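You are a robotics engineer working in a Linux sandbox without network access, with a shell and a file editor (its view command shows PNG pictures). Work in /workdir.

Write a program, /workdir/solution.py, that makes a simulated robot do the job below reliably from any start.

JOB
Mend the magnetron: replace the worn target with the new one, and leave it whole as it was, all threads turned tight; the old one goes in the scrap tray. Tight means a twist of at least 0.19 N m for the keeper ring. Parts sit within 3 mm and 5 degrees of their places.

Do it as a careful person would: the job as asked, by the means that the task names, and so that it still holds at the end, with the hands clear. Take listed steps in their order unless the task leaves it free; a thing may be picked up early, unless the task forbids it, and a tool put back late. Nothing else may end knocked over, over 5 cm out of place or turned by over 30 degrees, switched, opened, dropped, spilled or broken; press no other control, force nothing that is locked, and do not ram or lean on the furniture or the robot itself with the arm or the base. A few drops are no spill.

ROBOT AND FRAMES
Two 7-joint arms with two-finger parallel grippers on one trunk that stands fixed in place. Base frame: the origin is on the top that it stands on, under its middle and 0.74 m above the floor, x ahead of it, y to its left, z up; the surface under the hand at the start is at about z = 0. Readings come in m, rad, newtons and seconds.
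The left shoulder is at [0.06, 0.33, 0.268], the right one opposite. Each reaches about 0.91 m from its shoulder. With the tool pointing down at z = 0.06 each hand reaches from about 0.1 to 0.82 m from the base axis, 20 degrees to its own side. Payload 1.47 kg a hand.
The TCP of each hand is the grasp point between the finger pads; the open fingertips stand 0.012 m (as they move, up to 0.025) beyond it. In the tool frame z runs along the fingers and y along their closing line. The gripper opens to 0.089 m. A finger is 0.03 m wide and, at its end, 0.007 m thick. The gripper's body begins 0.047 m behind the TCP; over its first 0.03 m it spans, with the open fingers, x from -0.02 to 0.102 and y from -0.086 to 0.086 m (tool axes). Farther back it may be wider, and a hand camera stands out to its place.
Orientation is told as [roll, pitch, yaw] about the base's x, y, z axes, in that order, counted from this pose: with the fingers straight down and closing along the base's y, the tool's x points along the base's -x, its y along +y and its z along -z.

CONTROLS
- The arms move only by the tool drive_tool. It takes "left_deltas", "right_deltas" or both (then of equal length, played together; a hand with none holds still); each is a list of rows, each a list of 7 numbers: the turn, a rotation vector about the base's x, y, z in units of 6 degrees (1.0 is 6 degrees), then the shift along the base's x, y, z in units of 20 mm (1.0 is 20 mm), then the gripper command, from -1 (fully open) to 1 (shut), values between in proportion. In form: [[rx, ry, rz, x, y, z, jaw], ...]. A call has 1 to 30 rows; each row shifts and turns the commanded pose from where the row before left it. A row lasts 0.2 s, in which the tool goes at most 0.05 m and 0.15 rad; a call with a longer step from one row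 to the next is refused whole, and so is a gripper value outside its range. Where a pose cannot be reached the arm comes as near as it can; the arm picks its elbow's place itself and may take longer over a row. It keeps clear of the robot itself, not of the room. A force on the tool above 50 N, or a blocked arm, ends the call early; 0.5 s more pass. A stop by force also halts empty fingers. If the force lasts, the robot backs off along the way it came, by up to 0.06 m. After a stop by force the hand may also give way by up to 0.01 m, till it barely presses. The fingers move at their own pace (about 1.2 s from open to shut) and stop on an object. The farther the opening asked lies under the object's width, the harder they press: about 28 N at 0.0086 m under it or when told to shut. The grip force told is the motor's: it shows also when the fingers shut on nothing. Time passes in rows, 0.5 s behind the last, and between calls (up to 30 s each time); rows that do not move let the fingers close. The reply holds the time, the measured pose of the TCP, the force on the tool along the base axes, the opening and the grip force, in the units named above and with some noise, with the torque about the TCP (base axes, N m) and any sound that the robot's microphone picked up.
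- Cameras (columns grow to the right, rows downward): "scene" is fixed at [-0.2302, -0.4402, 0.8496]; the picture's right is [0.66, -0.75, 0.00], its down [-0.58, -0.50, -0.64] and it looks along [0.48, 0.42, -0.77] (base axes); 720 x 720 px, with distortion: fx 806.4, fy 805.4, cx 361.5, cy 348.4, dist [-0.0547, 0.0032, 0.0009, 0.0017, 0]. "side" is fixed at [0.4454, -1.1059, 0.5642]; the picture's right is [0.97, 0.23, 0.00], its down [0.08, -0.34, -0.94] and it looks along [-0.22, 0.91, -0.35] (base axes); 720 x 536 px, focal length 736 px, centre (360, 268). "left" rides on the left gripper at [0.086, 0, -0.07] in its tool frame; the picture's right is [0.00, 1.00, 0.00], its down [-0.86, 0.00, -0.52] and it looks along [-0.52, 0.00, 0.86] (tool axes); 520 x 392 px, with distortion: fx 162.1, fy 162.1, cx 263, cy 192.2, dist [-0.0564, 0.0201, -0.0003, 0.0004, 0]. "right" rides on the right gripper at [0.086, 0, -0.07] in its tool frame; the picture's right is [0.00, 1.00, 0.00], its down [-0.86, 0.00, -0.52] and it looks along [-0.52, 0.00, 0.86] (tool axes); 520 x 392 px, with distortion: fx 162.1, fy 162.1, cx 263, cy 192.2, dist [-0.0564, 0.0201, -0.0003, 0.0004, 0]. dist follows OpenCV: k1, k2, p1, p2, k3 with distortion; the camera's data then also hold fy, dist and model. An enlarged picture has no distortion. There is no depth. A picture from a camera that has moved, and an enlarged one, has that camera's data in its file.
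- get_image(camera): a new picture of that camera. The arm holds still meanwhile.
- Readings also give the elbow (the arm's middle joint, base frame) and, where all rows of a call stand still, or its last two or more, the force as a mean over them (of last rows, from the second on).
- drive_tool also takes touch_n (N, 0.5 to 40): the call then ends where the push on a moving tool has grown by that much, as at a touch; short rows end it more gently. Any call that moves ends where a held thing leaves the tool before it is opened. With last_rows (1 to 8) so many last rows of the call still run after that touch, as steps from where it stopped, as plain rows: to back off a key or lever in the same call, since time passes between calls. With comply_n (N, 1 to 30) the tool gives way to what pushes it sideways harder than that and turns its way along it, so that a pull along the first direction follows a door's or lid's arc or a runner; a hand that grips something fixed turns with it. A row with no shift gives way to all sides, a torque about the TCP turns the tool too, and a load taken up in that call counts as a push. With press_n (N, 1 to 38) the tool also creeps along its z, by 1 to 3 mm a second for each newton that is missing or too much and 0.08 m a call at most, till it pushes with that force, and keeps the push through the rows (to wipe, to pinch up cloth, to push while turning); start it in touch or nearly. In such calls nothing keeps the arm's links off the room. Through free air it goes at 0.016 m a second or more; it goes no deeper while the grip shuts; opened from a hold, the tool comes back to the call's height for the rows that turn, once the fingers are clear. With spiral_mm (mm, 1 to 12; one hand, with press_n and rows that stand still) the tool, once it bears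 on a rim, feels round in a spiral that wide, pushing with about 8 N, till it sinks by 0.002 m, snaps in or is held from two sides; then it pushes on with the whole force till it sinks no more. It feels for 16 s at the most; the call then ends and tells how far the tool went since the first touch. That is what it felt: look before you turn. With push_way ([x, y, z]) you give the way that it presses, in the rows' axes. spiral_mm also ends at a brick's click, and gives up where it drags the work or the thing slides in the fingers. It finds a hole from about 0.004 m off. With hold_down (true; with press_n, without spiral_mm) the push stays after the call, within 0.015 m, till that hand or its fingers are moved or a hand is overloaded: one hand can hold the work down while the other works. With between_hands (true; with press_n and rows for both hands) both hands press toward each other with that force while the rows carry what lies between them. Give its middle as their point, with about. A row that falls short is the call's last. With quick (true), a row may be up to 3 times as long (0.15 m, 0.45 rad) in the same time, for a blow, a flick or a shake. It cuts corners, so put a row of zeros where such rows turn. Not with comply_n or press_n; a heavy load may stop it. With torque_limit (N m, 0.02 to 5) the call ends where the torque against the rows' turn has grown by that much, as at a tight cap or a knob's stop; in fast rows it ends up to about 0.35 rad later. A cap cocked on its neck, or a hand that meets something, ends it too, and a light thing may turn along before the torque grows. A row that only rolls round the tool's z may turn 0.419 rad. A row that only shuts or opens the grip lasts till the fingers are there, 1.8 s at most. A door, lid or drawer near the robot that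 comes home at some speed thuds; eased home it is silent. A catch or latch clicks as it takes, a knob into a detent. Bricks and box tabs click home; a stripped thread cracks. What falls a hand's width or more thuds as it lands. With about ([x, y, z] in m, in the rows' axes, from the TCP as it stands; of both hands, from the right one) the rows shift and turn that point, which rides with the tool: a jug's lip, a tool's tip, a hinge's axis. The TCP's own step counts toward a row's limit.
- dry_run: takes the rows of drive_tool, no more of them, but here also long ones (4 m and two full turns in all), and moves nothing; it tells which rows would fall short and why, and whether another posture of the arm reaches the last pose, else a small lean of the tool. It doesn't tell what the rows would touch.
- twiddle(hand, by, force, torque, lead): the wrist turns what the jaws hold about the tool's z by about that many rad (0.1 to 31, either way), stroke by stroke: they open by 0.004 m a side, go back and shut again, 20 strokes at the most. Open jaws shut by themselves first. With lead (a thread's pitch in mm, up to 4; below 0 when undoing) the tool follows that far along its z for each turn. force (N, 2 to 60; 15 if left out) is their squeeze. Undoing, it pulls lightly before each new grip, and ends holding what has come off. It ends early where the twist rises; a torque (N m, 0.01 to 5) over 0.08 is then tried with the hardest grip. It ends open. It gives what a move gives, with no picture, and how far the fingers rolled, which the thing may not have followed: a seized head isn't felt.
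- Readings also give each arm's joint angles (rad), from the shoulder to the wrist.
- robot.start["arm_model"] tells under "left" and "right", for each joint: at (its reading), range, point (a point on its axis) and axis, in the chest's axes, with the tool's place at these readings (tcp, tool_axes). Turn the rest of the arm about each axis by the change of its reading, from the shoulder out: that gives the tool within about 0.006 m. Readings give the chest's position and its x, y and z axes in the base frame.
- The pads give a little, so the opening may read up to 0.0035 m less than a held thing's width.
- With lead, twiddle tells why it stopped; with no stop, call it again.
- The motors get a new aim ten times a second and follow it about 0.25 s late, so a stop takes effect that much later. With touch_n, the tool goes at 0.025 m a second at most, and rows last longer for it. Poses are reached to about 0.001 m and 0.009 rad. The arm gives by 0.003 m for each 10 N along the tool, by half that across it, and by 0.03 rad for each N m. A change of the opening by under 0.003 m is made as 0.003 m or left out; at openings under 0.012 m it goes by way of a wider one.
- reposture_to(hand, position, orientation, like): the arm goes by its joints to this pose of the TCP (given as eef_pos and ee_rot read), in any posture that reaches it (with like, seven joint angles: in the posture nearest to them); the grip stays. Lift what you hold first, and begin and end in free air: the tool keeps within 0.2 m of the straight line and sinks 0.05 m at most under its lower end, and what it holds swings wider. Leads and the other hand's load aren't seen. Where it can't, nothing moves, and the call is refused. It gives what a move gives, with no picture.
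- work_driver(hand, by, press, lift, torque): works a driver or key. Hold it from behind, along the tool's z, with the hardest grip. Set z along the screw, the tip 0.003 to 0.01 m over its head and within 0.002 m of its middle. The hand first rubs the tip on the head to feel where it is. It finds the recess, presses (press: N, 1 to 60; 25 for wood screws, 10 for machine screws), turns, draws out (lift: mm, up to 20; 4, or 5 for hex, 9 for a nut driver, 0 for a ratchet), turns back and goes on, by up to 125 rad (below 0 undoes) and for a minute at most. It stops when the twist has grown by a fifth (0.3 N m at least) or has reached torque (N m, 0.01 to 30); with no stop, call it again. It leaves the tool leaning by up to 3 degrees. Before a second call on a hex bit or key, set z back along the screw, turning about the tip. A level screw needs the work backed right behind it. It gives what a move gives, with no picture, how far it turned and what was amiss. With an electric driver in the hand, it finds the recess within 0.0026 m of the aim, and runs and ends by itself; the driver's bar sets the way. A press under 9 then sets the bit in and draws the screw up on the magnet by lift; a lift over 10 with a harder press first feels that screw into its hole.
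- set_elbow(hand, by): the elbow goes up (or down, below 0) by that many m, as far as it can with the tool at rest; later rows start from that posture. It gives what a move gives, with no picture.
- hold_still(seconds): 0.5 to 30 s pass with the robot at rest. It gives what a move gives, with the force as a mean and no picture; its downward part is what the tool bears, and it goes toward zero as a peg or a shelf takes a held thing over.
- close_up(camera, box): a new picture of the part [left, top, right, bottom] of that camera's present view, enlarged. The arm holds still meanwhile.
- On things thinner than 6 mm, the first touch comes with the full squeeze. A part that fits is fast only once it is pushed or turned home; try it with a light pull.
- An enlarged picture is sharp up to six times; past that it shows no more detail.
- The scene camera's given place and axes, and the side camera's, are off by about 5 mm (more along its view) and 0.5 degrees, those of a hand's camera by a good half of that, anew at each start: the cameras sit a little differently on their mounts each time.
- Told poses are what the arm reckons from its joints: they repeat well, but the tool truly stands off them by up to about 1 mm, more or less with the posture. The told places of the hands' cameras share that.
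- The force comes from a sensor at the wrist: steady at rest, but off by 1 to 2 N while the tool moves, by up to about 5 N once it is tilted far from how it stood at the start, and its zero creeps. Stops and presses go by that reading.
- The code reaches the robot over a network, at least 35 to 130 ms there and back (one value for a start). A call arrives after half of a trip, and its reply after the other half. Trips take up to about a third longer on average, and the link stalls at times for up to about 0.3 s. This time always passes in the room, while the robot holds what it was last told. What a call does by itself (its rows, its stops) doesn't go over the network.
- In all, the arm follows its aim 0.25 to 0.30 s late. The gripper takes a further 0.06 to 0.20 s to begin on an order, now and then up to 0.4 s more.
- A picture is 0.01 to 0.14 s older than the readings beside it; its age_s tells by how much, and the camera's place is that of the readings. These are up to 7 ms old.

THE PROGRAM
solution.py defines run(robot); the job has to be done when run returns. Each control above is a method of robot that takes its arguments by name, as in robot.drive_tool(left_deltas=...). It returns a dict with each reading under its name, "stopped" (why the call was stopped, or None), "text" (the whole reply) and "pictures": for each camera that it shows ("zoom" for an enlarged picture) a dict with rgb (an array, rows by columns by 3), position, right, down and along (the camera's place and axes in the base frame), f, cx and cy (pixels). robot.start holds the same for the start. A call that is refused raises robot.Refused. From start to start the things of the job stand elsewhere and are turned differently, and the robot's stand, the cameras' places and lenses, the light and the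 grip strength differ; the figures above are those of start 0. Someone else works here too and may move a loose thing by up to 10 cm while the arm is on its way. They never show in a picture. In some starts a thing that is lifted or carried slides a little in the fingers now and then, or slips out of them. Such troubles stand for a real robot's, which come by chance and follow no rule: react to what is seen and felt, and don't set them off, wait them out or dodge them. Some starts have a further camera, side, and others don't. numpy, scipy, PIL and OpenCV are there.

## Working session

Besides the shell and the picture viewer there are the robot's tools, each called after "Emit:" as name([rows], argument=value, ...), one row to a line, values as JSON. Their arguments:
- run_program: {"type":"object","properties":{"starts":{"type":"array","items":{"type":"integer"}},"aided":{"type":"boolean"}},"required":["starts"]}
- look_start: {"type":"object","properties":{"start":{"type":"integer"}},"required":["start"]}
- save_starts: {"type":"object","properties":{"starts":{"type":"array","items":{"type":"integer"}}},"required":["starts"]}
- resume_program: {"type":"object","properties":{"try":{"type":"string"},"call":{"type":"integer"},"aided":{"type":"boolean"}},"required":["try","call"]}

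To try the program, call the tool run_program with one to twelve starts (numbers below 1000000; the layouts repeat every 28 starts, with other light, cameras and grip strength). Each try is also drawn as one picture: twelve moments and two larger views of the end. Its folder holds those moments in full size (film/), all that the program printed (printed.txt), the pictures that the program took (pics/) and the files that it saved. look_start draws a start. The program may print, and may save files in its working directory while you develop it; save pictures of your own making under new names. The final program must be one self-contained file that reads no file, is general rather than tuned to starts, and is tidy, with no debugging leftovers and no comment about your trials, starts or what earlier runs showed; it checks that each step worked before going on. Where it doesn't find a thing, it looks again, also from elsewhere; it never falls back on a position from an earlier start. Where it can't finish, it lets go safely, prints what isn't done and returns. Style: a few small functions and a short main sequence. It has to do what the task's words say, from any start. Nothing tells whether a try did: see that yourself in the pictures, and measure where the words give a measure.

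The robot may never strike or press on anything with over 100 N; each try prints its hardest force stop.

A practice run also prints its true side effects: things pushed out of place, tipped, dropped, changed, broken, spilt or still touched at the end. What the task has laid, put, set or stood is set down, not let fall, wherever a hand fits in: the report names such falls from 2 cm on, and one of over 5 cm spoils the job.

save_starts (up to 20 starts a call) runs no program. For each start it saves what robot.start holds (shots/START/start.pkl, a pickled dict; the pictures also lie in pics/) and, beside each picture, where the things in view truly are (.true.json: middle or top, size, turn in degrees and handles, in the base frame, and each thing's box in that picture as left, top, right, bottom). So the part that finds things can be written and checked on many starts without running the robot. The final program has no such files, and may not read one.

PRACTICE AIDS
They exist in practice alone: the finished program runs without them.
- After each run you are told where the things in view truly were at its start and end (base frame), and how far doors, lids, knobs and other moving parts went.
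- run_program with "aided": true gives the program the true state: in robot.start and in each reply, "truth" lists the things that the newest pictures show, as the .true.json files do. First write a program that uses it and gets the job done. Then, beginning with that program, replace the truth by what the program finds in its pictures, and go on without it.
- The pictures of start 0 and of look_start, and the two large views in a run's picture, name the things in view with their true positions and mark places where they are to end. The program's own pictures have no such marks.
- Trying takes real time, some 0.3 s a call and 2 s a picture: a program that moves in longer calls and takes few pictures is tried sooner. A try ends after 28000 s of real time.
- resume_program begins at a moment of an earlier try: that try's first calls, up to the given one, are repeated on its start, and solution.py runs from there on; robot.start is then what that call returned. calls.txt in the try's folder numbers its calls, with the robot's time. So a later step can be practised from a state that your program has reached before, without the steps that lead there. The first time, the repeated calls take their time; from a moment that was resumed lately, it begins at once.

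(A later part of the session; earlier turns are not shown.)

```bash
cd /workdir && ls && cat lib.py && cat exp.py
```

```text
exp.py
ik.py
last.sh
lib.py
mont.py
my
pics
runs
shots
solution.py
start0
summ.py
tile.py
import numpy as np, cv2, pickle
from scipy.spatial.transform import Rotation as Rot
R0=np.diag([-1.,1,-1])
OPEN=0.089
def jaw_of(w): return float(np.clip(1-2*w/OPEN,-1,1))
def Rof(rpy): return Rot.from_euler('xyz',rpy).as_matrix()@R0
def proj(p,X):
    d=np.array(X,float)-p['position']
    z=d@p['along']
    x=(d@p['right'])/z; y=(d@p['down'])/z
    if 'dist' in p:
        k1,k2,p1,p2,k3=p['dist']; r2=x*x+y*y; s=1+k1*r2+k2*r2*r2
        x,y=x*s+2*p1*x*y+p2*(r2+2*x*x), y*s+p1*(r2+2*y*y)+2*p2*x*y
    return p['cx']+p['f']*x, p['cy']+p.get('fy',p['f'])*y
class Arm:
    def __init__(s,robot,hand,jaw=-1.):
        s.robot=robot; s.h=hand; s.r=robot.start if hand+'_eef_pos' in robot.start else robot.hold_still(seconds=0.5); s.jaw=jaw; s.sync()
    def sync(s): s.cp=s.pos; s.cR=Rof(s.rpy)
    @property
    def pos(s): return np.array(s.r[s.h+'_eef_pos'])
    @property
    def rpy(s): return np.array(s.r[s.h+'_ee_rot'])
    @property
    def F(s): return np.array(s.r[s.h+'_ft_force'])
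    def show(s,tag=''):
        r=s.r;h=s.h
        print(f"[{tag}] {r['clock']} p={r[h+'_eef_pos']} rot={r[h+'_ee_rot']} F={r[h+'_ft_force']} T={r[h+'_torque']} w={r[h+'_width']} g={r[h+'_finger_force']} e={np.round((s.pos-s.cp)*1000,1)}")
        extra=[l for l in r['text'].split('\n') if not l.startswith(('clock','left_','right_','chest','left joints','right joints','stops so far'))]
        if extra: print('     ',' | '.join(extra).replace('; the commanded pose now lies on the row\'s line, as far along as the tool got',''))
    def rows(s,pos=None,yaw=None,step=0.03,rstep=0.14,rpy=None,turn=None):
        d=np.zeros(3) if pos is None else np.array(pos,float)-s.cp
        if rpy is not None: rv=Rot.from_matrix(Rof(rpy)@s.cR.T).as_rotvec()
        elif yaw is not None: rv=Rot.from_matrix(Rof([0,0,yaw])@s.cR.T).as_rotvec()
        else: rv=np.zeros(3)
        if turn is not None: rv=np.array([0,0,turn])
        n=max(1,int(np.ceil(max(np.linalg.norm(d)/step,np.linalg.norm(rv)/rstep))))
        return [list(rv/n/np.radians(6))+list(d/n/0.02)+[s.jaw]]*n
    def drive(s,rows,**kw):
        for i in range(0,len(rows),30):
            s.r=s.robot.drive_tool(**{s.h+'_deltas':[[float(x) for x in r] for r in rows[i:i+30]]},**kw)
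            if s.r['stopped'] or 'out of reach' in s.r['text'] or any(k in kw for k in('press_n','comply_n')):
                s.sync(); break
            for r in rows[i:i+30]:
                s.cp=s.cp+np.array(r[3:6])*0.02; s.cR=Rot.from_rotvec(np.array(r[:3])*np.radians(6)).as_matrix()@s.cR
        return s.r
    def go(s,pos=None,yaw=None,step=0.03,rpy=None,turn=None,rstep=0.14,tag='go',**kw):
        s.drive(s.rows(pos,yaw,step,rstep,rpy=rpy,turn=turn),**kw); s.show(tag); return s.r
    def grip(s,w,tag='grip'):
        s.jaw=jaw_of(w); s.drive([[0]*6+[s.jaw]]*3); s.show(tag)
    def still(s,t=0.5,tag='still'):
        s.r=s.robot.hold_still(seconds=t); s.show(tag)
    def cam(s):
        R=Rof(s.rpy); p=dict(s.K)
        p['position']=s.pos+R@[0.086,0,-0.07]; p['right']=R@[0,1,0]; p['down']=R@[-0.8563,0,-0.5165]; p['along']=R@[-0.5165,0,0.8563]
        return p
    K=dict(f=162.1,cx=263.,cy=192.2)
    def zoom(s,X,half):
        p=s.cam(); u,v=proj(p,X); h=max(p['f']*half/((np.array(X)-p['position'])@p['along']),33)
        b=[int(max(0,u-h*1.33)),int(max(0,v-h)),int(min(520,u+h*1.33)),int(min(392,v+h))]
        return s.robot.close_up(camera=s.h,box=b)
def zoomfix(robot,p,cam,X,half):
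    u,v=proj(p,X); h=p['f']*half/np.linalg.norm(p['position']-X)
    H,W=p['rgb'].shape[:2]
    return robot.close_up(camera=cam,box=[int(max(0,u-h*W/H)),int(max(0,v-h)),int(min(W,u+h*W/H)),int(min(H,v+h))])
def truth(r):
    return r.get('truth')
def tip(w):
    return 0.012+0.055*np.cos(np.arcsin((0.035465-(OPEN-w)/2)/0.055))-0.04204
def tr(r,*names):
    for t in r.get('truth') or []:
        if not names or t['name'] in names:
            if t['name'] in('leaflet','glove box','head scrap','wash bottle','scrap tray') and not names: continue
            print('     T',t['name'],t.get('centre'),t.get('size'),t.get('yaw'),t.get('tilt'),t.get('foot_top_z'))

SIDE0=dict(position=np.array([0.4454,-1.1059,0.5642]),right=np.array([0.9727,0.2319,0]),down=np.array([0.0807,-0.3382,-0.9376]),along=np.array([-0.2175,0.912,-0.3477]),f=736.3,cx=360,cy=268,rgb=np.zeros((536,720)))
def run(robot):
    C=np.array([0.21,-0.02,0]); H=np.pi/2
    L=Arm(robot,'left'); L.go([0.3,0.35,0.34],0)
    A=Arm(robot,'right')
    def look(X,names,half=0.045):
        r=zoomfix(robot,SIDE0,'side',np.array(X),half); tr(r,*names)
    def over(xy,yaw,z=0.19):
        A.go([A.cp[0],A.cp[1],z]); A.go([xy[0],xy[1],z],yaw)
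    def take(xy,yaw,w,ztip,lift):
        A.jaw=jaw_of(w+0.016)
        z=ztip+tip(w)
        over(xy,yaw)
        A.go([xy[0],xy[1],z+0.02],yaw)
        A.go([xy[0],xy[1],z],yaw,touch_n=5,tag='down')
        A.grip(0); A.still()
        for i in range(lift):
            A.go(A.cp+[0,0,0.002],None,step=0.001,tag='pull')
        return z
    def put(xy,yaw,z,w):
        over(xy,yaw)
        A.go([xy[0],xy[1],z+0.008],yaw)
        A.go([xy[0],xy[1],z-0.004],yaw,step=0.002,touch_n=3,tag='touch'); A.still()
        A.grip(w+0.016)
    def fit(xy,yaw,z,w,name,up):
        over(xy,yaw)
        A.go([xy[0],xy[1],z+up],yaw)
        look([xy[0],xy[1],z-0.02],[name])
        A.go([xy[0],xy[1],z-0.004],yaw,step=0.001,touch_n=4,tag='touch'); A.still()
        look([xy[0],xy[1],z-0.02],[name])
        for i in range(5):
            A.go(A.cp+[0,0,-0.002],None,step=0.001,tag='press')
        look([xy[0],xy[1],z-0.02],[name])
        A.go(A.pos+[0,0,0.001],None,step=0.002,tag='unpress')
        A.go(A.cp+[0,0,0.001],None,step=0.002,tag='pull')
        A.go(A.cp+[0,0,-0.002],None,step=0.002,tag='back')
        A.grip(w+0.016)
        look([xy[0],xy[1],z-0.02],[name])
    K=C[:2]+[0,-0.066]
    zs=take(K,0,0.023,0.119,6); put([0.31,-0.24],0,zs-0.101,0.023)
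    zc=take(C,-H,0.052,0.082,3); put([0.22,-0.15],-H,zc-0.075,0.052)
    zg=take(C,-H,0.059,0.055,6); put([0.33,0.07],-H,zg-0.032,0.059)
    z=0.058+tip(0.051)
    A.jaw=jaw_of(0.064); over(C,-H-1.05); A.go(C+[0,0,z+0.02]);A.go(C+[0,0,z],touch_n=5)
    for i in range(14):
        A.grip(0)
        z+=0.00033
        A.go(C+[0,0,z],None,turn=2.094,tag='turn');
        if i>=7:
            A.go(C+[0,0,z+0.003],None,step=0.001,tag='pull')
            if A.F[2]>-2.5: break
            A.go(C+[0,0,z])
        A.grip(0.062)
        A.go(None,None,turn=-2.094,rstep=0.4)
    print('STROKES',i+1)
    A.go(A.cp+[0,0,0.02],step=0.005,touch_n=15)
    put([0.11,0.11],-H,0.002+tip(0.051),0.051)
    take(C,-H,0.038,0.0625,2); put([0.215,0.18],-H,0.0065+tip(0.038),0.038)
    take([0.067,-0.162],-0.8,0.038,0.029,1); fit(C,-H,0.063+tip(0.038),0.038,'new target',0.006)
    take([0.11,0.11],-H,0.051,0.003,1)
    over(C,-H+1.05); A.go(C+[0,0,0.095])
    A.go(C+[0,0,0.076],None,step=0.001,touch_n=4,tag='touch');A.still()
    look(C+[0,0,0.06],['keeper ring'])
    z=A.pos[2]-0.001
    for i in range(14):
        z-=0.00033
        A.go(C+[0,0,z],None,turn=-2.094,tag='turn',torque_limit=0.3); stop=A.r['stopped']; A.still()
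        if i<2 or stop: look(C+[0,0,0.06],['keeper ring'])
        A.grip(0.062)
        if stop: break
        A.go(None,None,turn=2.094,rstep=0.4)
        A.grip(0)
    take([0.33,0.07],-H,0.059,0.023,1); fit(C,-H,zg,0.059,'ground shield',0.042)
    take([0.22,-0.15],-H,0.052,0.007,1); fit(C,-H,zc,0.052,'chimney',0.012)
    take([0.31,-0.24],0,0.023,0.018,1); fit(K,0,zs,0.023,'shutter',0.016)
    over(K,0,0.25)
    tr(robot.get_image(camera='right'))
```

```bash
cd /workdir && cat ik.py tile.py last.sh summ.py; ls runs runs/010 | head -60; ls shots/0 shots/0/pics
```

```text
import pickle,numpy as np
from scipy.spatial.transform import Rotation as Rot
st=pickle.load(open('shots/0/start.pkl','rb'))
def fk(h,q):
    m=st['arm_model'][h]; R=np.eye(3); t=np.zeros(3); pts=[]
    for p,a,q0,qq in zip(m['point'],m['axis'],m['at'],q):
        p=np.array(p);a=np.array(a)/np.linalg.norm(a)
        pts.append(R@p+t)
        Rj=Rot.from_rotvec(a*(qq-q0)).as_matrix()
        t=R@(p-Rj@p)+t; R=R@Rj
    return R@np.array(m['tcp'])+t+[0,0,0.268], R@np.array(m['tool_axes']).T, np.array(pts)+[0,0,0.268]
if __name__=='__main__':
    from scipy.optimize import least_squares
    for z in [0.025,0.08,0.18,0.33]:
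        for r in [0.15,0.17,0.19,0.21,0.25,0.3,0.5,0.65,0.7,0.73,0.76]:
            def f(x):
                p,R,_=fk('right',[0,x[0],0,x[1],0,x[2],0]); return [p[0]-0.06-r,p[2]-z,R[0,2]]
            s=least_squares(f,[-0.3,2.4,1.0]); print(z,r,np.round(s.x,2),round(s.cost,6),end=' | ')
        print()
import sys,numpy as np,cv2
from PIL import Image
out=sys.argv[1]; n=int(sys.argv[2]); h=int(sys.argv[3]); fs=sys.argv[4:]
ims=[]
for f in fs:
    im=np.array(Image.open(f).convert('RGB'))
    s=h/im.shape[0]
    im=cv2.resize(im,(int(im.shape[1]*s),h),interpolation=cv2.INTER_AREA if s<1 else cv2.INTER_CUBIC)
    cv2.putText(im,'/'.join(f.split('/')[-3:])[:-4].replace('pics/','').replace('runs/',''),(3,14),0,0.45,(255,255,0),1)
    ims.append(im)
w=max(i.shape[1] for i in ims)
ims=[np.pad(i,((0,0),(0,w-i.shape[1]),(0,0))) for i in ims]
while len(ims)%n: ims.append(ims[0]*0)
Image.fromarray(np.vstack([np.hstack(ims[i:i+n]) for i in range(0,len(ims),n)])).save(out)
R=$(ls -d runs/*|tail -1); date; echo $R; cut -c1-${2:-170} $R/printed.txt | head -${1:-80}; tail -1 $R/calls.txt
import json,glob,pickle,sys
for s in range(28):
    th={}
    for f in glob.glob(f'shots/{s}/pics/*.true.json'):
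        for t in json.load(open(f))['things']: th[t['name']]=t
    st=pickle.load(open(f'shots/{s}/start.pkl','rb'))
    print(s, list(st['pictures'].keys()), st['left_eef_pos'], st['right_eef_pos'])
    for n,t in sorted(th.items()):
        print('   ',n,t.get('centre',t.get('top')),t['size'],t['yaw'],t.get('foot_top_z'))
runs:
003_start19
004_start0
005_start0
006_start0
007_start0
008_start0
009_start0
010_start0
shots/0:
pics
start.pkl

shots/0/pics:
000_left.json
000_left.png
000_left.true.json
000_right.json
000_right.png
000_right.true.json
000_scene.json
000_scene.png
000_scene.true.json
000_side.json
000_side.png
000_side.true.jsonls: cannot access 'runs/010': No such file or directory
```

```bash
cd /workdir && ls runs/*/pics | head -150 | tr '\n' ' '; python tile.py my/t.png 2 520 shots/0/pics/000_scene.png shots/0/pics/000_side.png shots/0/pics/000_left.png shots/0/pics/000_right.png; cat shots/0/pics/000_right.json; cat shots/0/pics/000_right.true.json | head -c 2500
```

```text
runs/003_start19/pics: 000_left.json 000_left.png 000_right.json 000_right.png 000_scene.json 000_scene.png 000_side.json 000_side.png 002_scene.json 002_scene.png 003_zoom.json 003_zoom.png 004_zoom.json 004_zoom.png 005_zoom.json 005_zoom.png 006_zoom.json 006_zoom.png 007_zoom.json 007_zoom.png 008_zoom.json 008_zoom.png 009_zoom.json 009_zoom.png 010_zoom.json 010_zoom.png  runs/004_start0/pics: 000_left.json 000_left.png 000_right.json 000_right.png 000_scene.json 000_scene.png 000_side.json 000_side.png 003_right.json 003_right.png 006_right.json 006_right.png 007_zoom.json 007_zoom.png 008_zoom.json 008_zoom.png 010_right.json 010_right.png 011_zoom.json 011_zoom.png 015_right.json 015_right.png 016_zoom.json 016_zoom.png  runs/005_start0/pics: 000_left.json 000_left.png 000_right.json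 000_right.png 000_scene.json 000_scene.png 000_side.json 000_side.png 007_zoom.json 007_zoom.png 013_zoom.json 013_zoom.png 014_zoom.json 014_zoom.png 023_right.json 023_right.png 029_zoom.json 029_zoom.png 035_zoom.json 035_zoom.png 036_zoom.json 036_zoom.png 046_right.json 046_right.png 052_zoom.json 052_zoom.png 058_zoom.json 058_zoom.png 059_zoom.json 059_zoom.png 069_right.json 069_right.png 073_zoom.json 073_zoom.png 074_zoom.json 074_zoom.png  runs/006_start0/pics: 075_zoom.json 075_zoom.png 084_zoom.json 084_zoom.png 099_zoom.json 099_zoom.png 104_zoom.json 104_zoom.png 107_zoom.json 107_zoom.png 110_zoom.json 110_zoom.png 113_zoom.json 113_zoom.png  runs/007_start0/pics: 115_zoom.json 115_zoom.png 123_zoom.json 123_zoom.png 132_zoom.json 132_zoom.png 141_zoom.json 141_zoom.png 144_zoom.json 144_zoom.png  runs/008_start0/pics: 146_zoom.json 146_zoom.png 149_zoom.json 149_zoom.png 157_right.json 157_right.png 207_zoom.json 207_zoom.png 208_zoom.json 208_zoom.png 214_zoom.json 214_zoom.png 217_zoom.json 217_zoom.png 218_zoom.json 218_zoom.png 227_zoom.json 227_zoom.png 230_zoom.json 230_zoom.png 231_zoom.json 231_zoom.png  runs/009_start0/pics: 232_zoom.json 232_zoom.png 242_zoom.json 242_zoom.png 245_zoom.json {"position": [0.2394, -0.2175, 0.4413], "right": [-0.002, 1.0, 0.0007], "down": [0.8558, 0.0014, 0.5174], "along": [0.5174, 0.0017, -0.8558], "f": 162.1, "cx": 263.0, "cy": 192.2, "fy": 162.1, "dist": [-0.0564, 0.0201, -0.0003, 0.0004, 0], "model": "radial", "age_s": 0.027}{"time_s": 0.0, "things": [{"name": "new target", "centre": [0.067, -0.162, 0.029], "size": [0.038, 0.038, 0.006], "yaw": -67.0, "tilt": 0, "foot_top_z": [0.026, 0.032], "box": [289, -11, 305, -4]}, {"name": "chimney", "centre": [0.21, -0.02, 0.087], "size": [0.052, 0.052, 0.024], "yaw":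 -90.0, "tilt": 0, "foot_top_z": [0.075, 0.099], "box": [354, 62, 372, 95]}, {"name": "ground shield", "centre": [0.21, -0.02, 0.057], "size": [0.059, 0.059, 0.05], "yaw": -90.0, "tilt": 0, "foot_top_z": [0.032, 0.082], "box": [343, 59, 376, 98]}, {"name": "shutter", "centre": [0.21, -0.045, 0.116], "size": [0.107, 0.056, 0.03], "yaw": -90.0, "tilt": 0, "foot_top_z": [0.101, 0.131], "box": [332, 57, 396, 97]}, {"name": "head scrap", "top": [0.215, 0.18, 0.004], "size": [0.114, 0.114], "yaw": -90.0}, {"name": "leaflet", "centre": [0.502, -0.114, 0.133], "size": [0.42, 0.193, 0.265], "yaw": -93.0, "tilt": 0, "foot_top_z": [0.0, 0.265], "box": [207, 161, 418, 289]}, {"name": "scrap tray", "centre": [0.215, 0.18, 0.013], "size": [0.12, 0.12, 0.025], "yaw": -90.0, "tilt": 0, "foot_top_z": [0.0, 0.025], "box": [402, 41, 504, 116]}, {"name": "glove box", "centre": [0.515, 0.4, 0.035], "size": [0.12, 0.23, 0.07], "yaw": -86.0, "tilt": 0, "foot_top_z": [0.0, 0.07], "box": [418, 160, 541, 239]}, {"name": "target stand", "centre": [0.067, -0.162, 0.013], "size": [0.06, 0.06, 0.026], "yaw": -67.0, "tilt": 0, "foot_top_z": [0.0, 0.026], "box": [279, -11, 311, 12]}]}
```

View /workdir/my/t.png

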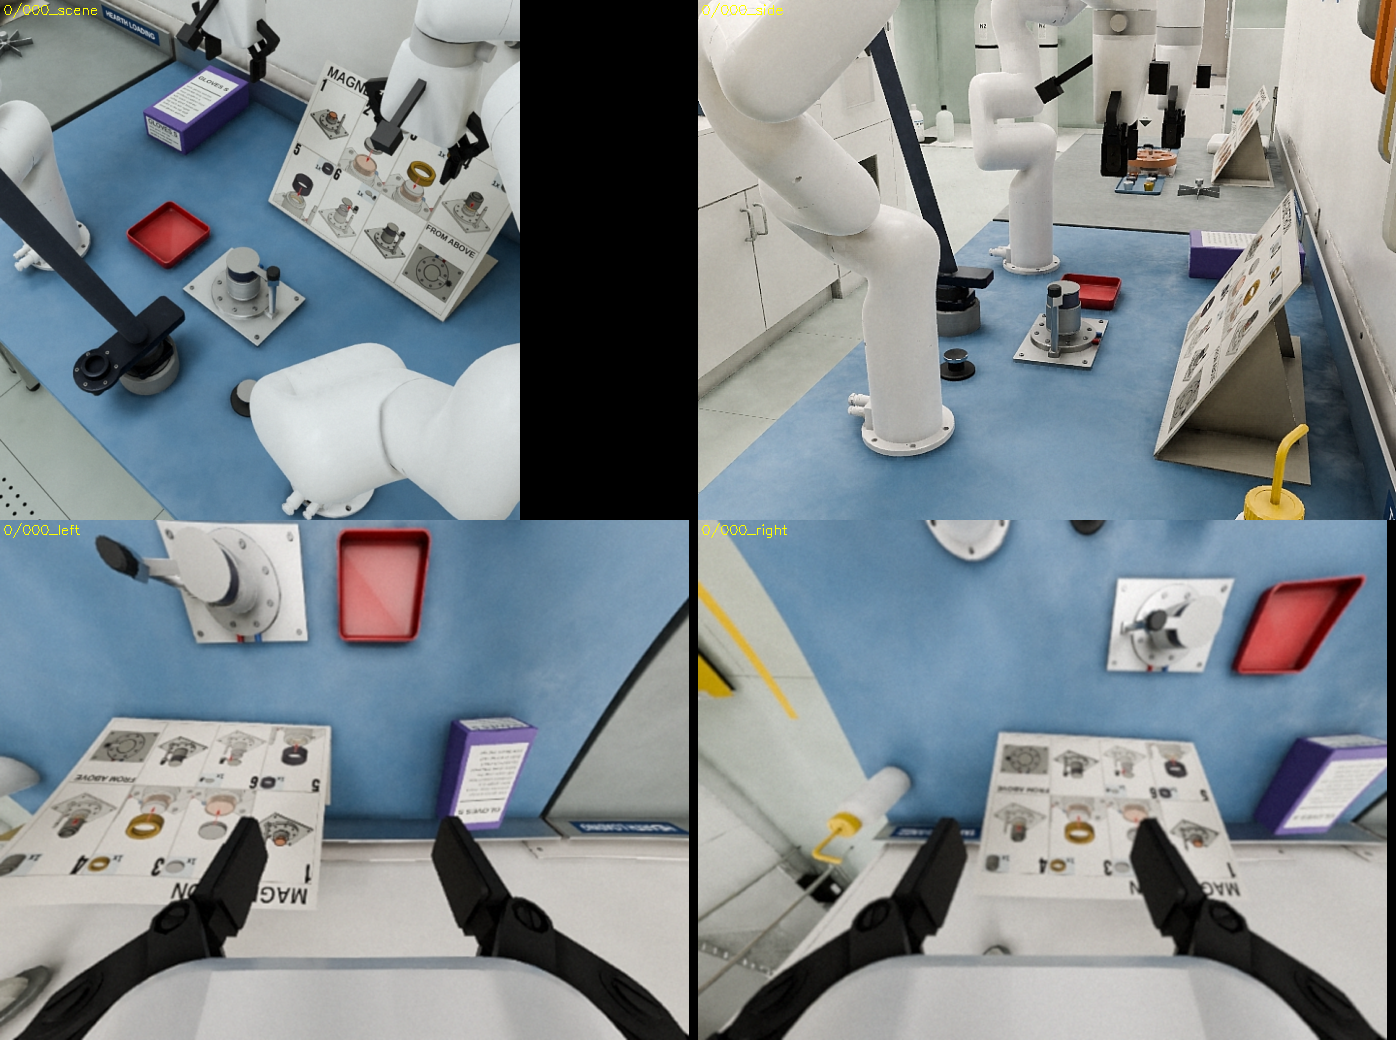

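```bash
cd /workdir && python tile.py my/t.png 3 392 runs/004_start0/pics/006_right.png runs/004_start0/pics/007_zoom.png runs/004_start0/pics/008_zoom.png runs/004_start0/pics/010_right.png runs/004_start0/pics/011_zoom.png runs/004_start0/pics/016_zoom.png runs/005_start0/pics/023_right.png runs/005_start0/pics/046_right.png runs/005_start0/pics/069_right.png; for f in runs/004_start0/pics/006_right.json runs/004_start0/pics/007_zoom.json runs/004_start0/pics/011_zoom.json; do cat $f; echo; done
```

```text
{"position": [0.1234, -0.0504, 0.2311], "right": [-0.002, 1.0, 0.0007], "down": [0.8564, 0.0014, 0.5163], "along": [0.5163, 0.0017, -0.8564], "f": 162.1, "cx": 263.0, "cy": 192.2, "fy": 162.1, "dist": [-0.0564, 0.0201, -0.0003, 0.0004, 0], "model": "radial", "age_s": 0.036}
{"position": [0.1233, -0.0507, 0.2307], "right": [-0.0022, 1.0, 0.0003], "down": [0.8565, 0.0018, 0.5163], "along": [0.5163, 0.0014, -0.8565], "f": 523.0, "cx": 261.7, "cy": 194.6, "age_s": 0.026}
{"position": [0.2093, -0.176, 0.2305], "right": [-1.0, 0.0029, -0.0028], "down": [0.0011, 0.8566, 0.516], "along": [0.0039, 0.516, -0.8566], "f": 925.2, "cx": 259.9, "cy": 110.1, "age_s": 0.037}
```

View /workdir/my/t.png

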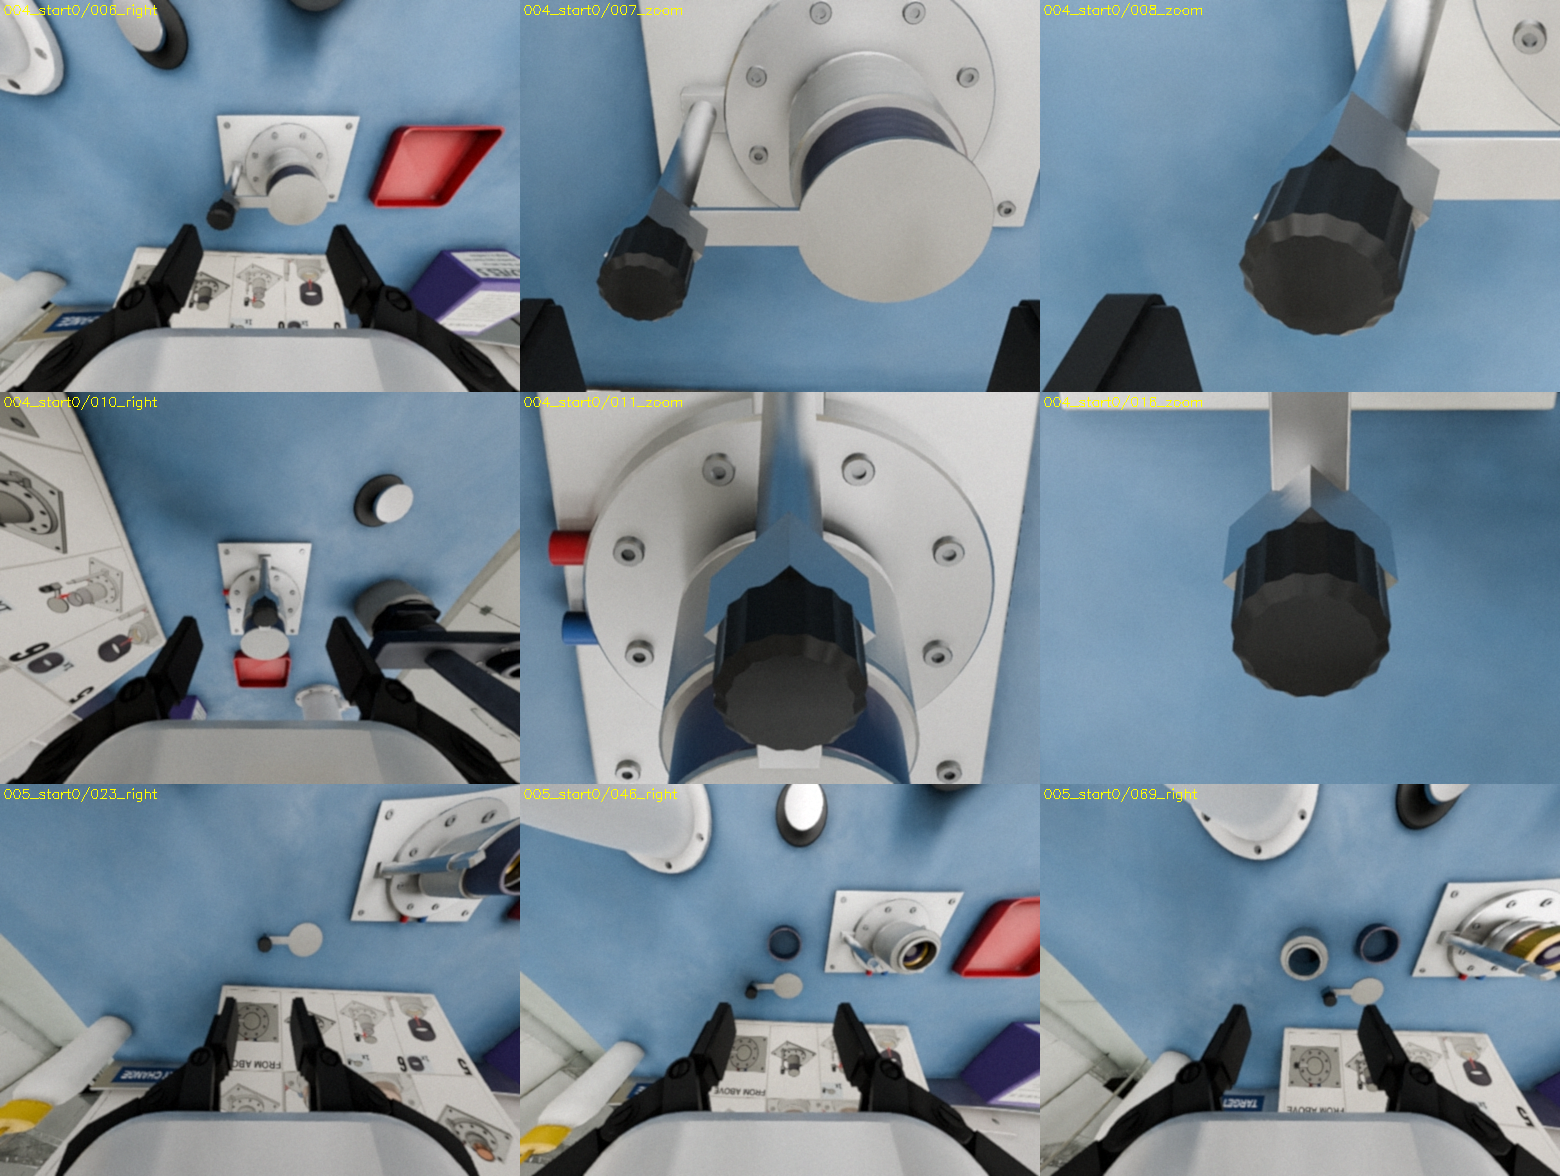

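```bash
cd /workdir && cat > lay.py <<'E'
import json,glob,pickle,numpy as np
def layout(s):
    th={}
    for f in glob.glob(f'shots/{s}/pics/*.true.json'):
        for t in json.load(open(f))['things']: th[t['name']]=t
    return th
if __name__=='__main__':
  for s in range(28):
    th=layout(s); st=pickle.load(open(f'shots/{s}/start.pkl','rb'))
    C=np.array(th['chimney']['centre'][:2]); T=np.array(th['scrap tray']['centre'][:2]); S=np.array(th['target stand']['centre'][:2]) if 'target stand' in th else np.array([np.nan]*2)
    L=th['leaflet']
    d=lambda p:'L%.2f R%.2f'%(np.linalg.norm(p-[.06,.33]),np.linalg.norm(p-[.06,-.33]))
    print(s,'C',C,d(C),'T',T,d(T),th['scrap tray']['yaw'],'S',S,d(S),'leaf',L['centre'][:2],L['yaw'],'side' in st['pictures'],np.round(st['left_eef_pos'],2),np.round(st['right_eef_pos'],2),st['chest position'])
E
python lay.py; python - <<'E'
import pickle
st=pickle.load(open('/workdir/shots/0/start.pkl','rb'))
print(st.keys()); 
for h in ('left','right'): print(h,st['arm_model'][h])
E
```

```text
0 C [ 0.21 -0.02] L0.38 R0.34 T [0.215 0.18 ] L0.22 R0.53 -90.0 S [ 0.067 -0.162] L0.49 R0.17 leaf [0.502, -0.114] -93.0 True [0.37 0.13 0.34] [ 0.33 -0.22  0.37] [-0.0002, 0.0001, 0.268]
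1 C [ 0.21 -0.02] L0.38 R0.34 T [0.215 0.18 ] L0.22 R0.53 -90.0 S [ 0.139 -0.171] L0.51 R0.18 leaf [0.519, -0.125] -86.0 True [0.38 0.09 0.35] [ 0.41 -0.2   0.32] [-0.0002, -0.0, 0.2679]
2 C [ 0.21 -0.02] L0.38 R0.34 T [0.215 0.18 ] L0.22 R0.53 -90.0 S [nan nan] Lnan Rnan leaf [0.505, -0.057] -103.0 True [0.44 0.14 0.29] [ 0.35 -0.18  0.36] [-0.0001, 0.0002, 0.2678]
3 C [ 0.21 -0.02] L0.38 R0.34 T [0.215 0.18 ] L0.22 R0.53 -90.0 S [nan nan] Lnan Rnan leaf [0.493, -0.112] -101.0 True [0.43 0.18 0.29] [ 0.36 -0.15  0.39] [-0.0001, 0.0, 0.2681]
4 C [ 0.21 -0.12] L0.47 R0.26 T [0.215 0.08 ] L0.29 R0.44 -90.0 S [ 0.309 -0.196] L0.58 R0.28 leaf [0.505, -0.276] -88.0 True [0.46 0.02 0.33] [ 0.4  -0.5   0.33] [-0.0001, -0.0001, 0.2681]
5 C [0.26 0.23] L0.22 R0.59 T [0.265 0.43 ] L0.23 R0.79 -90.0 S [0.322 0.069] L0.37 R0.48 leaf [0.498, 0.254] -84.0 True [0.35 0.53 0.37] [0.32 0.03 0.37] [-0.0001, 0.0, 0.2679]
6 C [0.26 0.23] L0.22 R0.59 T [0.265 0.43 ] L0.23 R0.79 -90.0 S [nan nan] Lnan Rnan leaf [0.497, 0.24] -100.0 True [0.38 0.52 0.32] [0.46 0.   0.31] [0.0001, -0.0, 0.2681]
7 C [ 0.21 -0.12] L0.47 R0.26 T [0.215 0.08 ] L0.29 R0.44 -90.0 S [ 0.242 -0.319] L0.67 R0.18 leaf [0.457, -0.358] -70.0 True [ 0.39 -0.02  0.38] [ 0.4  -0.5   0.31] [-0.0, 0.0001, 0.2679]
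8 C [ 0.21 -0.02] L0.38 R0.34 T [0.215 0.18 ] L0.22 R0.53 -90.0 S [ 0.194 -0.143] L0.49 R0.23 leaf [0.506, 0.014] -98.0 True [0.37 0.13 0.33] [ 0.36 -0.16  0.35] [-0.0, 0.0001, 0.268]
9 C [0.26 0.13] L0.28 R0.50 T [0.265 0.33 ] L0.21 R0.69 -90.0 S [nan nan] Lnan Rnan leaf [0.528, 0.098] -85.0 True [0.38 0.54 0.38] [ 0.46 -0.    0.36] [0.0, -0.0, 0.2679]
10 C [ 0.21 -0.02] L0.38 R0.34 T [0.215 0.18 ] L0.22 R0.53 -90.0 S [ 0.249 -0.22 ] L0.58 R0.22 leaf [0.53, -0.113] -91.0 True [0.38 0.09 0.38] [ 0.32 -0.22  0.38] [0.0001, 0.0001, 0.268]
11 C [ 0.21 -0.07] L0.43 R0.30 T [0.215 0.13 ] L0.25 R0.49 -90.0 S [nan nan] Lnan Rnan leaf [0.445, -0.259] -107.0 True [0.46 0.03 0.37] [ 0.42 -0.33  0.3 ] [-0.0, -0.0001, 0.2681]
12 C [0.26 0.13] L0.28 R0.50 T [0.265 0.33 ] L0.21 R0.69 -90.0 S [ 0.213 -0.023] L0.38 R0.34 leaf [0.533, -0.003] -95.0 True [0.38 0.51 0.33] [0.39 0.05 0.36] [0.0, 0.0001, 0.268]
13 C [0.26 0.13] L0.28 R0.50 T [0.265 0.33 ] L0.21 R0.69 -90.0 S [nan nan] Lnan Rnan leaf [0.501, 0.073] -72.0 True [0.38 0.55 0.33] [0.46 0.01 0.35] [-0.0001, -0.0, 0.2683]
14 C [0.26 0.13] L0.28 R0.50 T [0.265 0.33 ] L0.21 R0.69 -90.0 S [ 0.182 -0.079] L0.43 R0.28 leaf [0.497, -0.04] -95.0 True [0.37 0.53 0.38] [0.46 0.01 0.35] [0.0002, -0.0, 0.2678]
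15 C [0.26 0.23] L0.22 R0.59 T [0.265 0.43 ] L0.23 R0.79 -90.0 S [0.334 0.09 ] L0.36 R0.50 leaf [0.505, 0.058] -87.0 True [0.38 0.4  0.33] [0.38 0.07 0.38] [0.0, 0.0, 0.2679]
dict_keys(['stopped', 'text', 'clock', 'left_eef_pos', 'left_ee_rot', 'left_ft_force', 'left_torque', 'left_width', 'left_finger_force', 'left_joint angles', 'left_elbow', 'right_eef_pos', 'right_ee_rot', 'right_ft_force', 'right_torque', 'right_width', 'right_finger_force', 'right_joint angles', 'right_elbow', 'chest position', 'chest axes', 'pictures', 'arm_model'])
left {'at': [1.06884, -0.42324, -0.40003, 2.10242, -0.16144, 1.43518, -2.41414], 'range': [[-3.05433, 3.05433], [-2.02458, 2.05949], [-3.05433, 3.05433], [-0.05236, 3.15905], [-3.05433, 3.05433], [-1.65806, 3.10669], [-3.05433, 3.05433]], 'point': [[0.06, 0.33, 0.0], [0.06, 0.33, 0.0], [0.0021, 0.4355, 0.2672], [0.0412, 0.4067, 0.287], [0.3117, 0.1846, 0.3162], [0.3117, 0.1846, 0.3162], [0.3686, 0.1343, 0.2192]], 'axis': [[0.0, 0.0, -1.0], [0.8767, 0.4811, 0.0], [0.1976, -0.3601, -0.9118], [0.6367, 0.7544, -0.1599], [-0.7427, 0.6557, 0.136], [0.6617, 0.7497, -0.0007], [0.0011, 0.0, 1.0]], 'slides': [False, False, False, False, False, False, False], 'tcp': [0.3684, 0.1343, 0.0694], 'tool_axes': [[-1.0, -0.0044, 0.0011], [-0.0044, 1.0, 0.0], [-0.0011, 0.0, -1.0]]}
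right {'at': [1.08088, -0.7175, -0.42324, 2.17328, -0.27419, 1.6366, -2.40838], 'range': [[-3.05433, 3.05433], [-2.02458, 2.05949], [-3.05433, 3.05433], [-0.05236, 3.15905], [-3.05433, 3.05433], [-1.65806, 3.10669], [-3.05433, 3.05433]], 'point': [[0.06, -0.33, 0.0], [0.06, -0.33, 0.0], [-0.0306, -0.5, 0.2208], [0.0054, -0.4783, 0.2523], [0.2693, -0.2681, 0.3496], [0.2693, -0.2681, 0.3496], [0.3257, -0.2171, 0.2527]], 'axis': [[0.0, 0.0, 1.0], [-0.8824, 0.4705, 0.0], [-0.3094, -0.5802, 0.7535], [-0.6589, 0.7021, 0.2701], [0.7403, 0.669, 0.0669], [-0.6705, 0.7419, -0.0001], [0.0009, 0.0006, -1.0]], 'slides': [False, False, False, False, False, False, False], 'tcp': [0.3259, -0.217, 0.1029], 'tool_axes': [[-1.0, -0.0017, -0.0009], [-0.0017, 1.0, 0.0006], [0.0009, 0.0006, -1.0]]}Traceback (most recent call last):
  File "/workdir/lay.py", line 10, in <module>
    C=np.array(th['chimney']['centre'][:2]); T=np.array(th['scrap tray']['centre'][:2]); S=np.array(th['target stand']['centre'][:2]) if 'target stand' in th else np.array([np.nan]*2)
                                                        ~~^^^^^^^^^^^^^^
KeyError: 'scrap tray'
```

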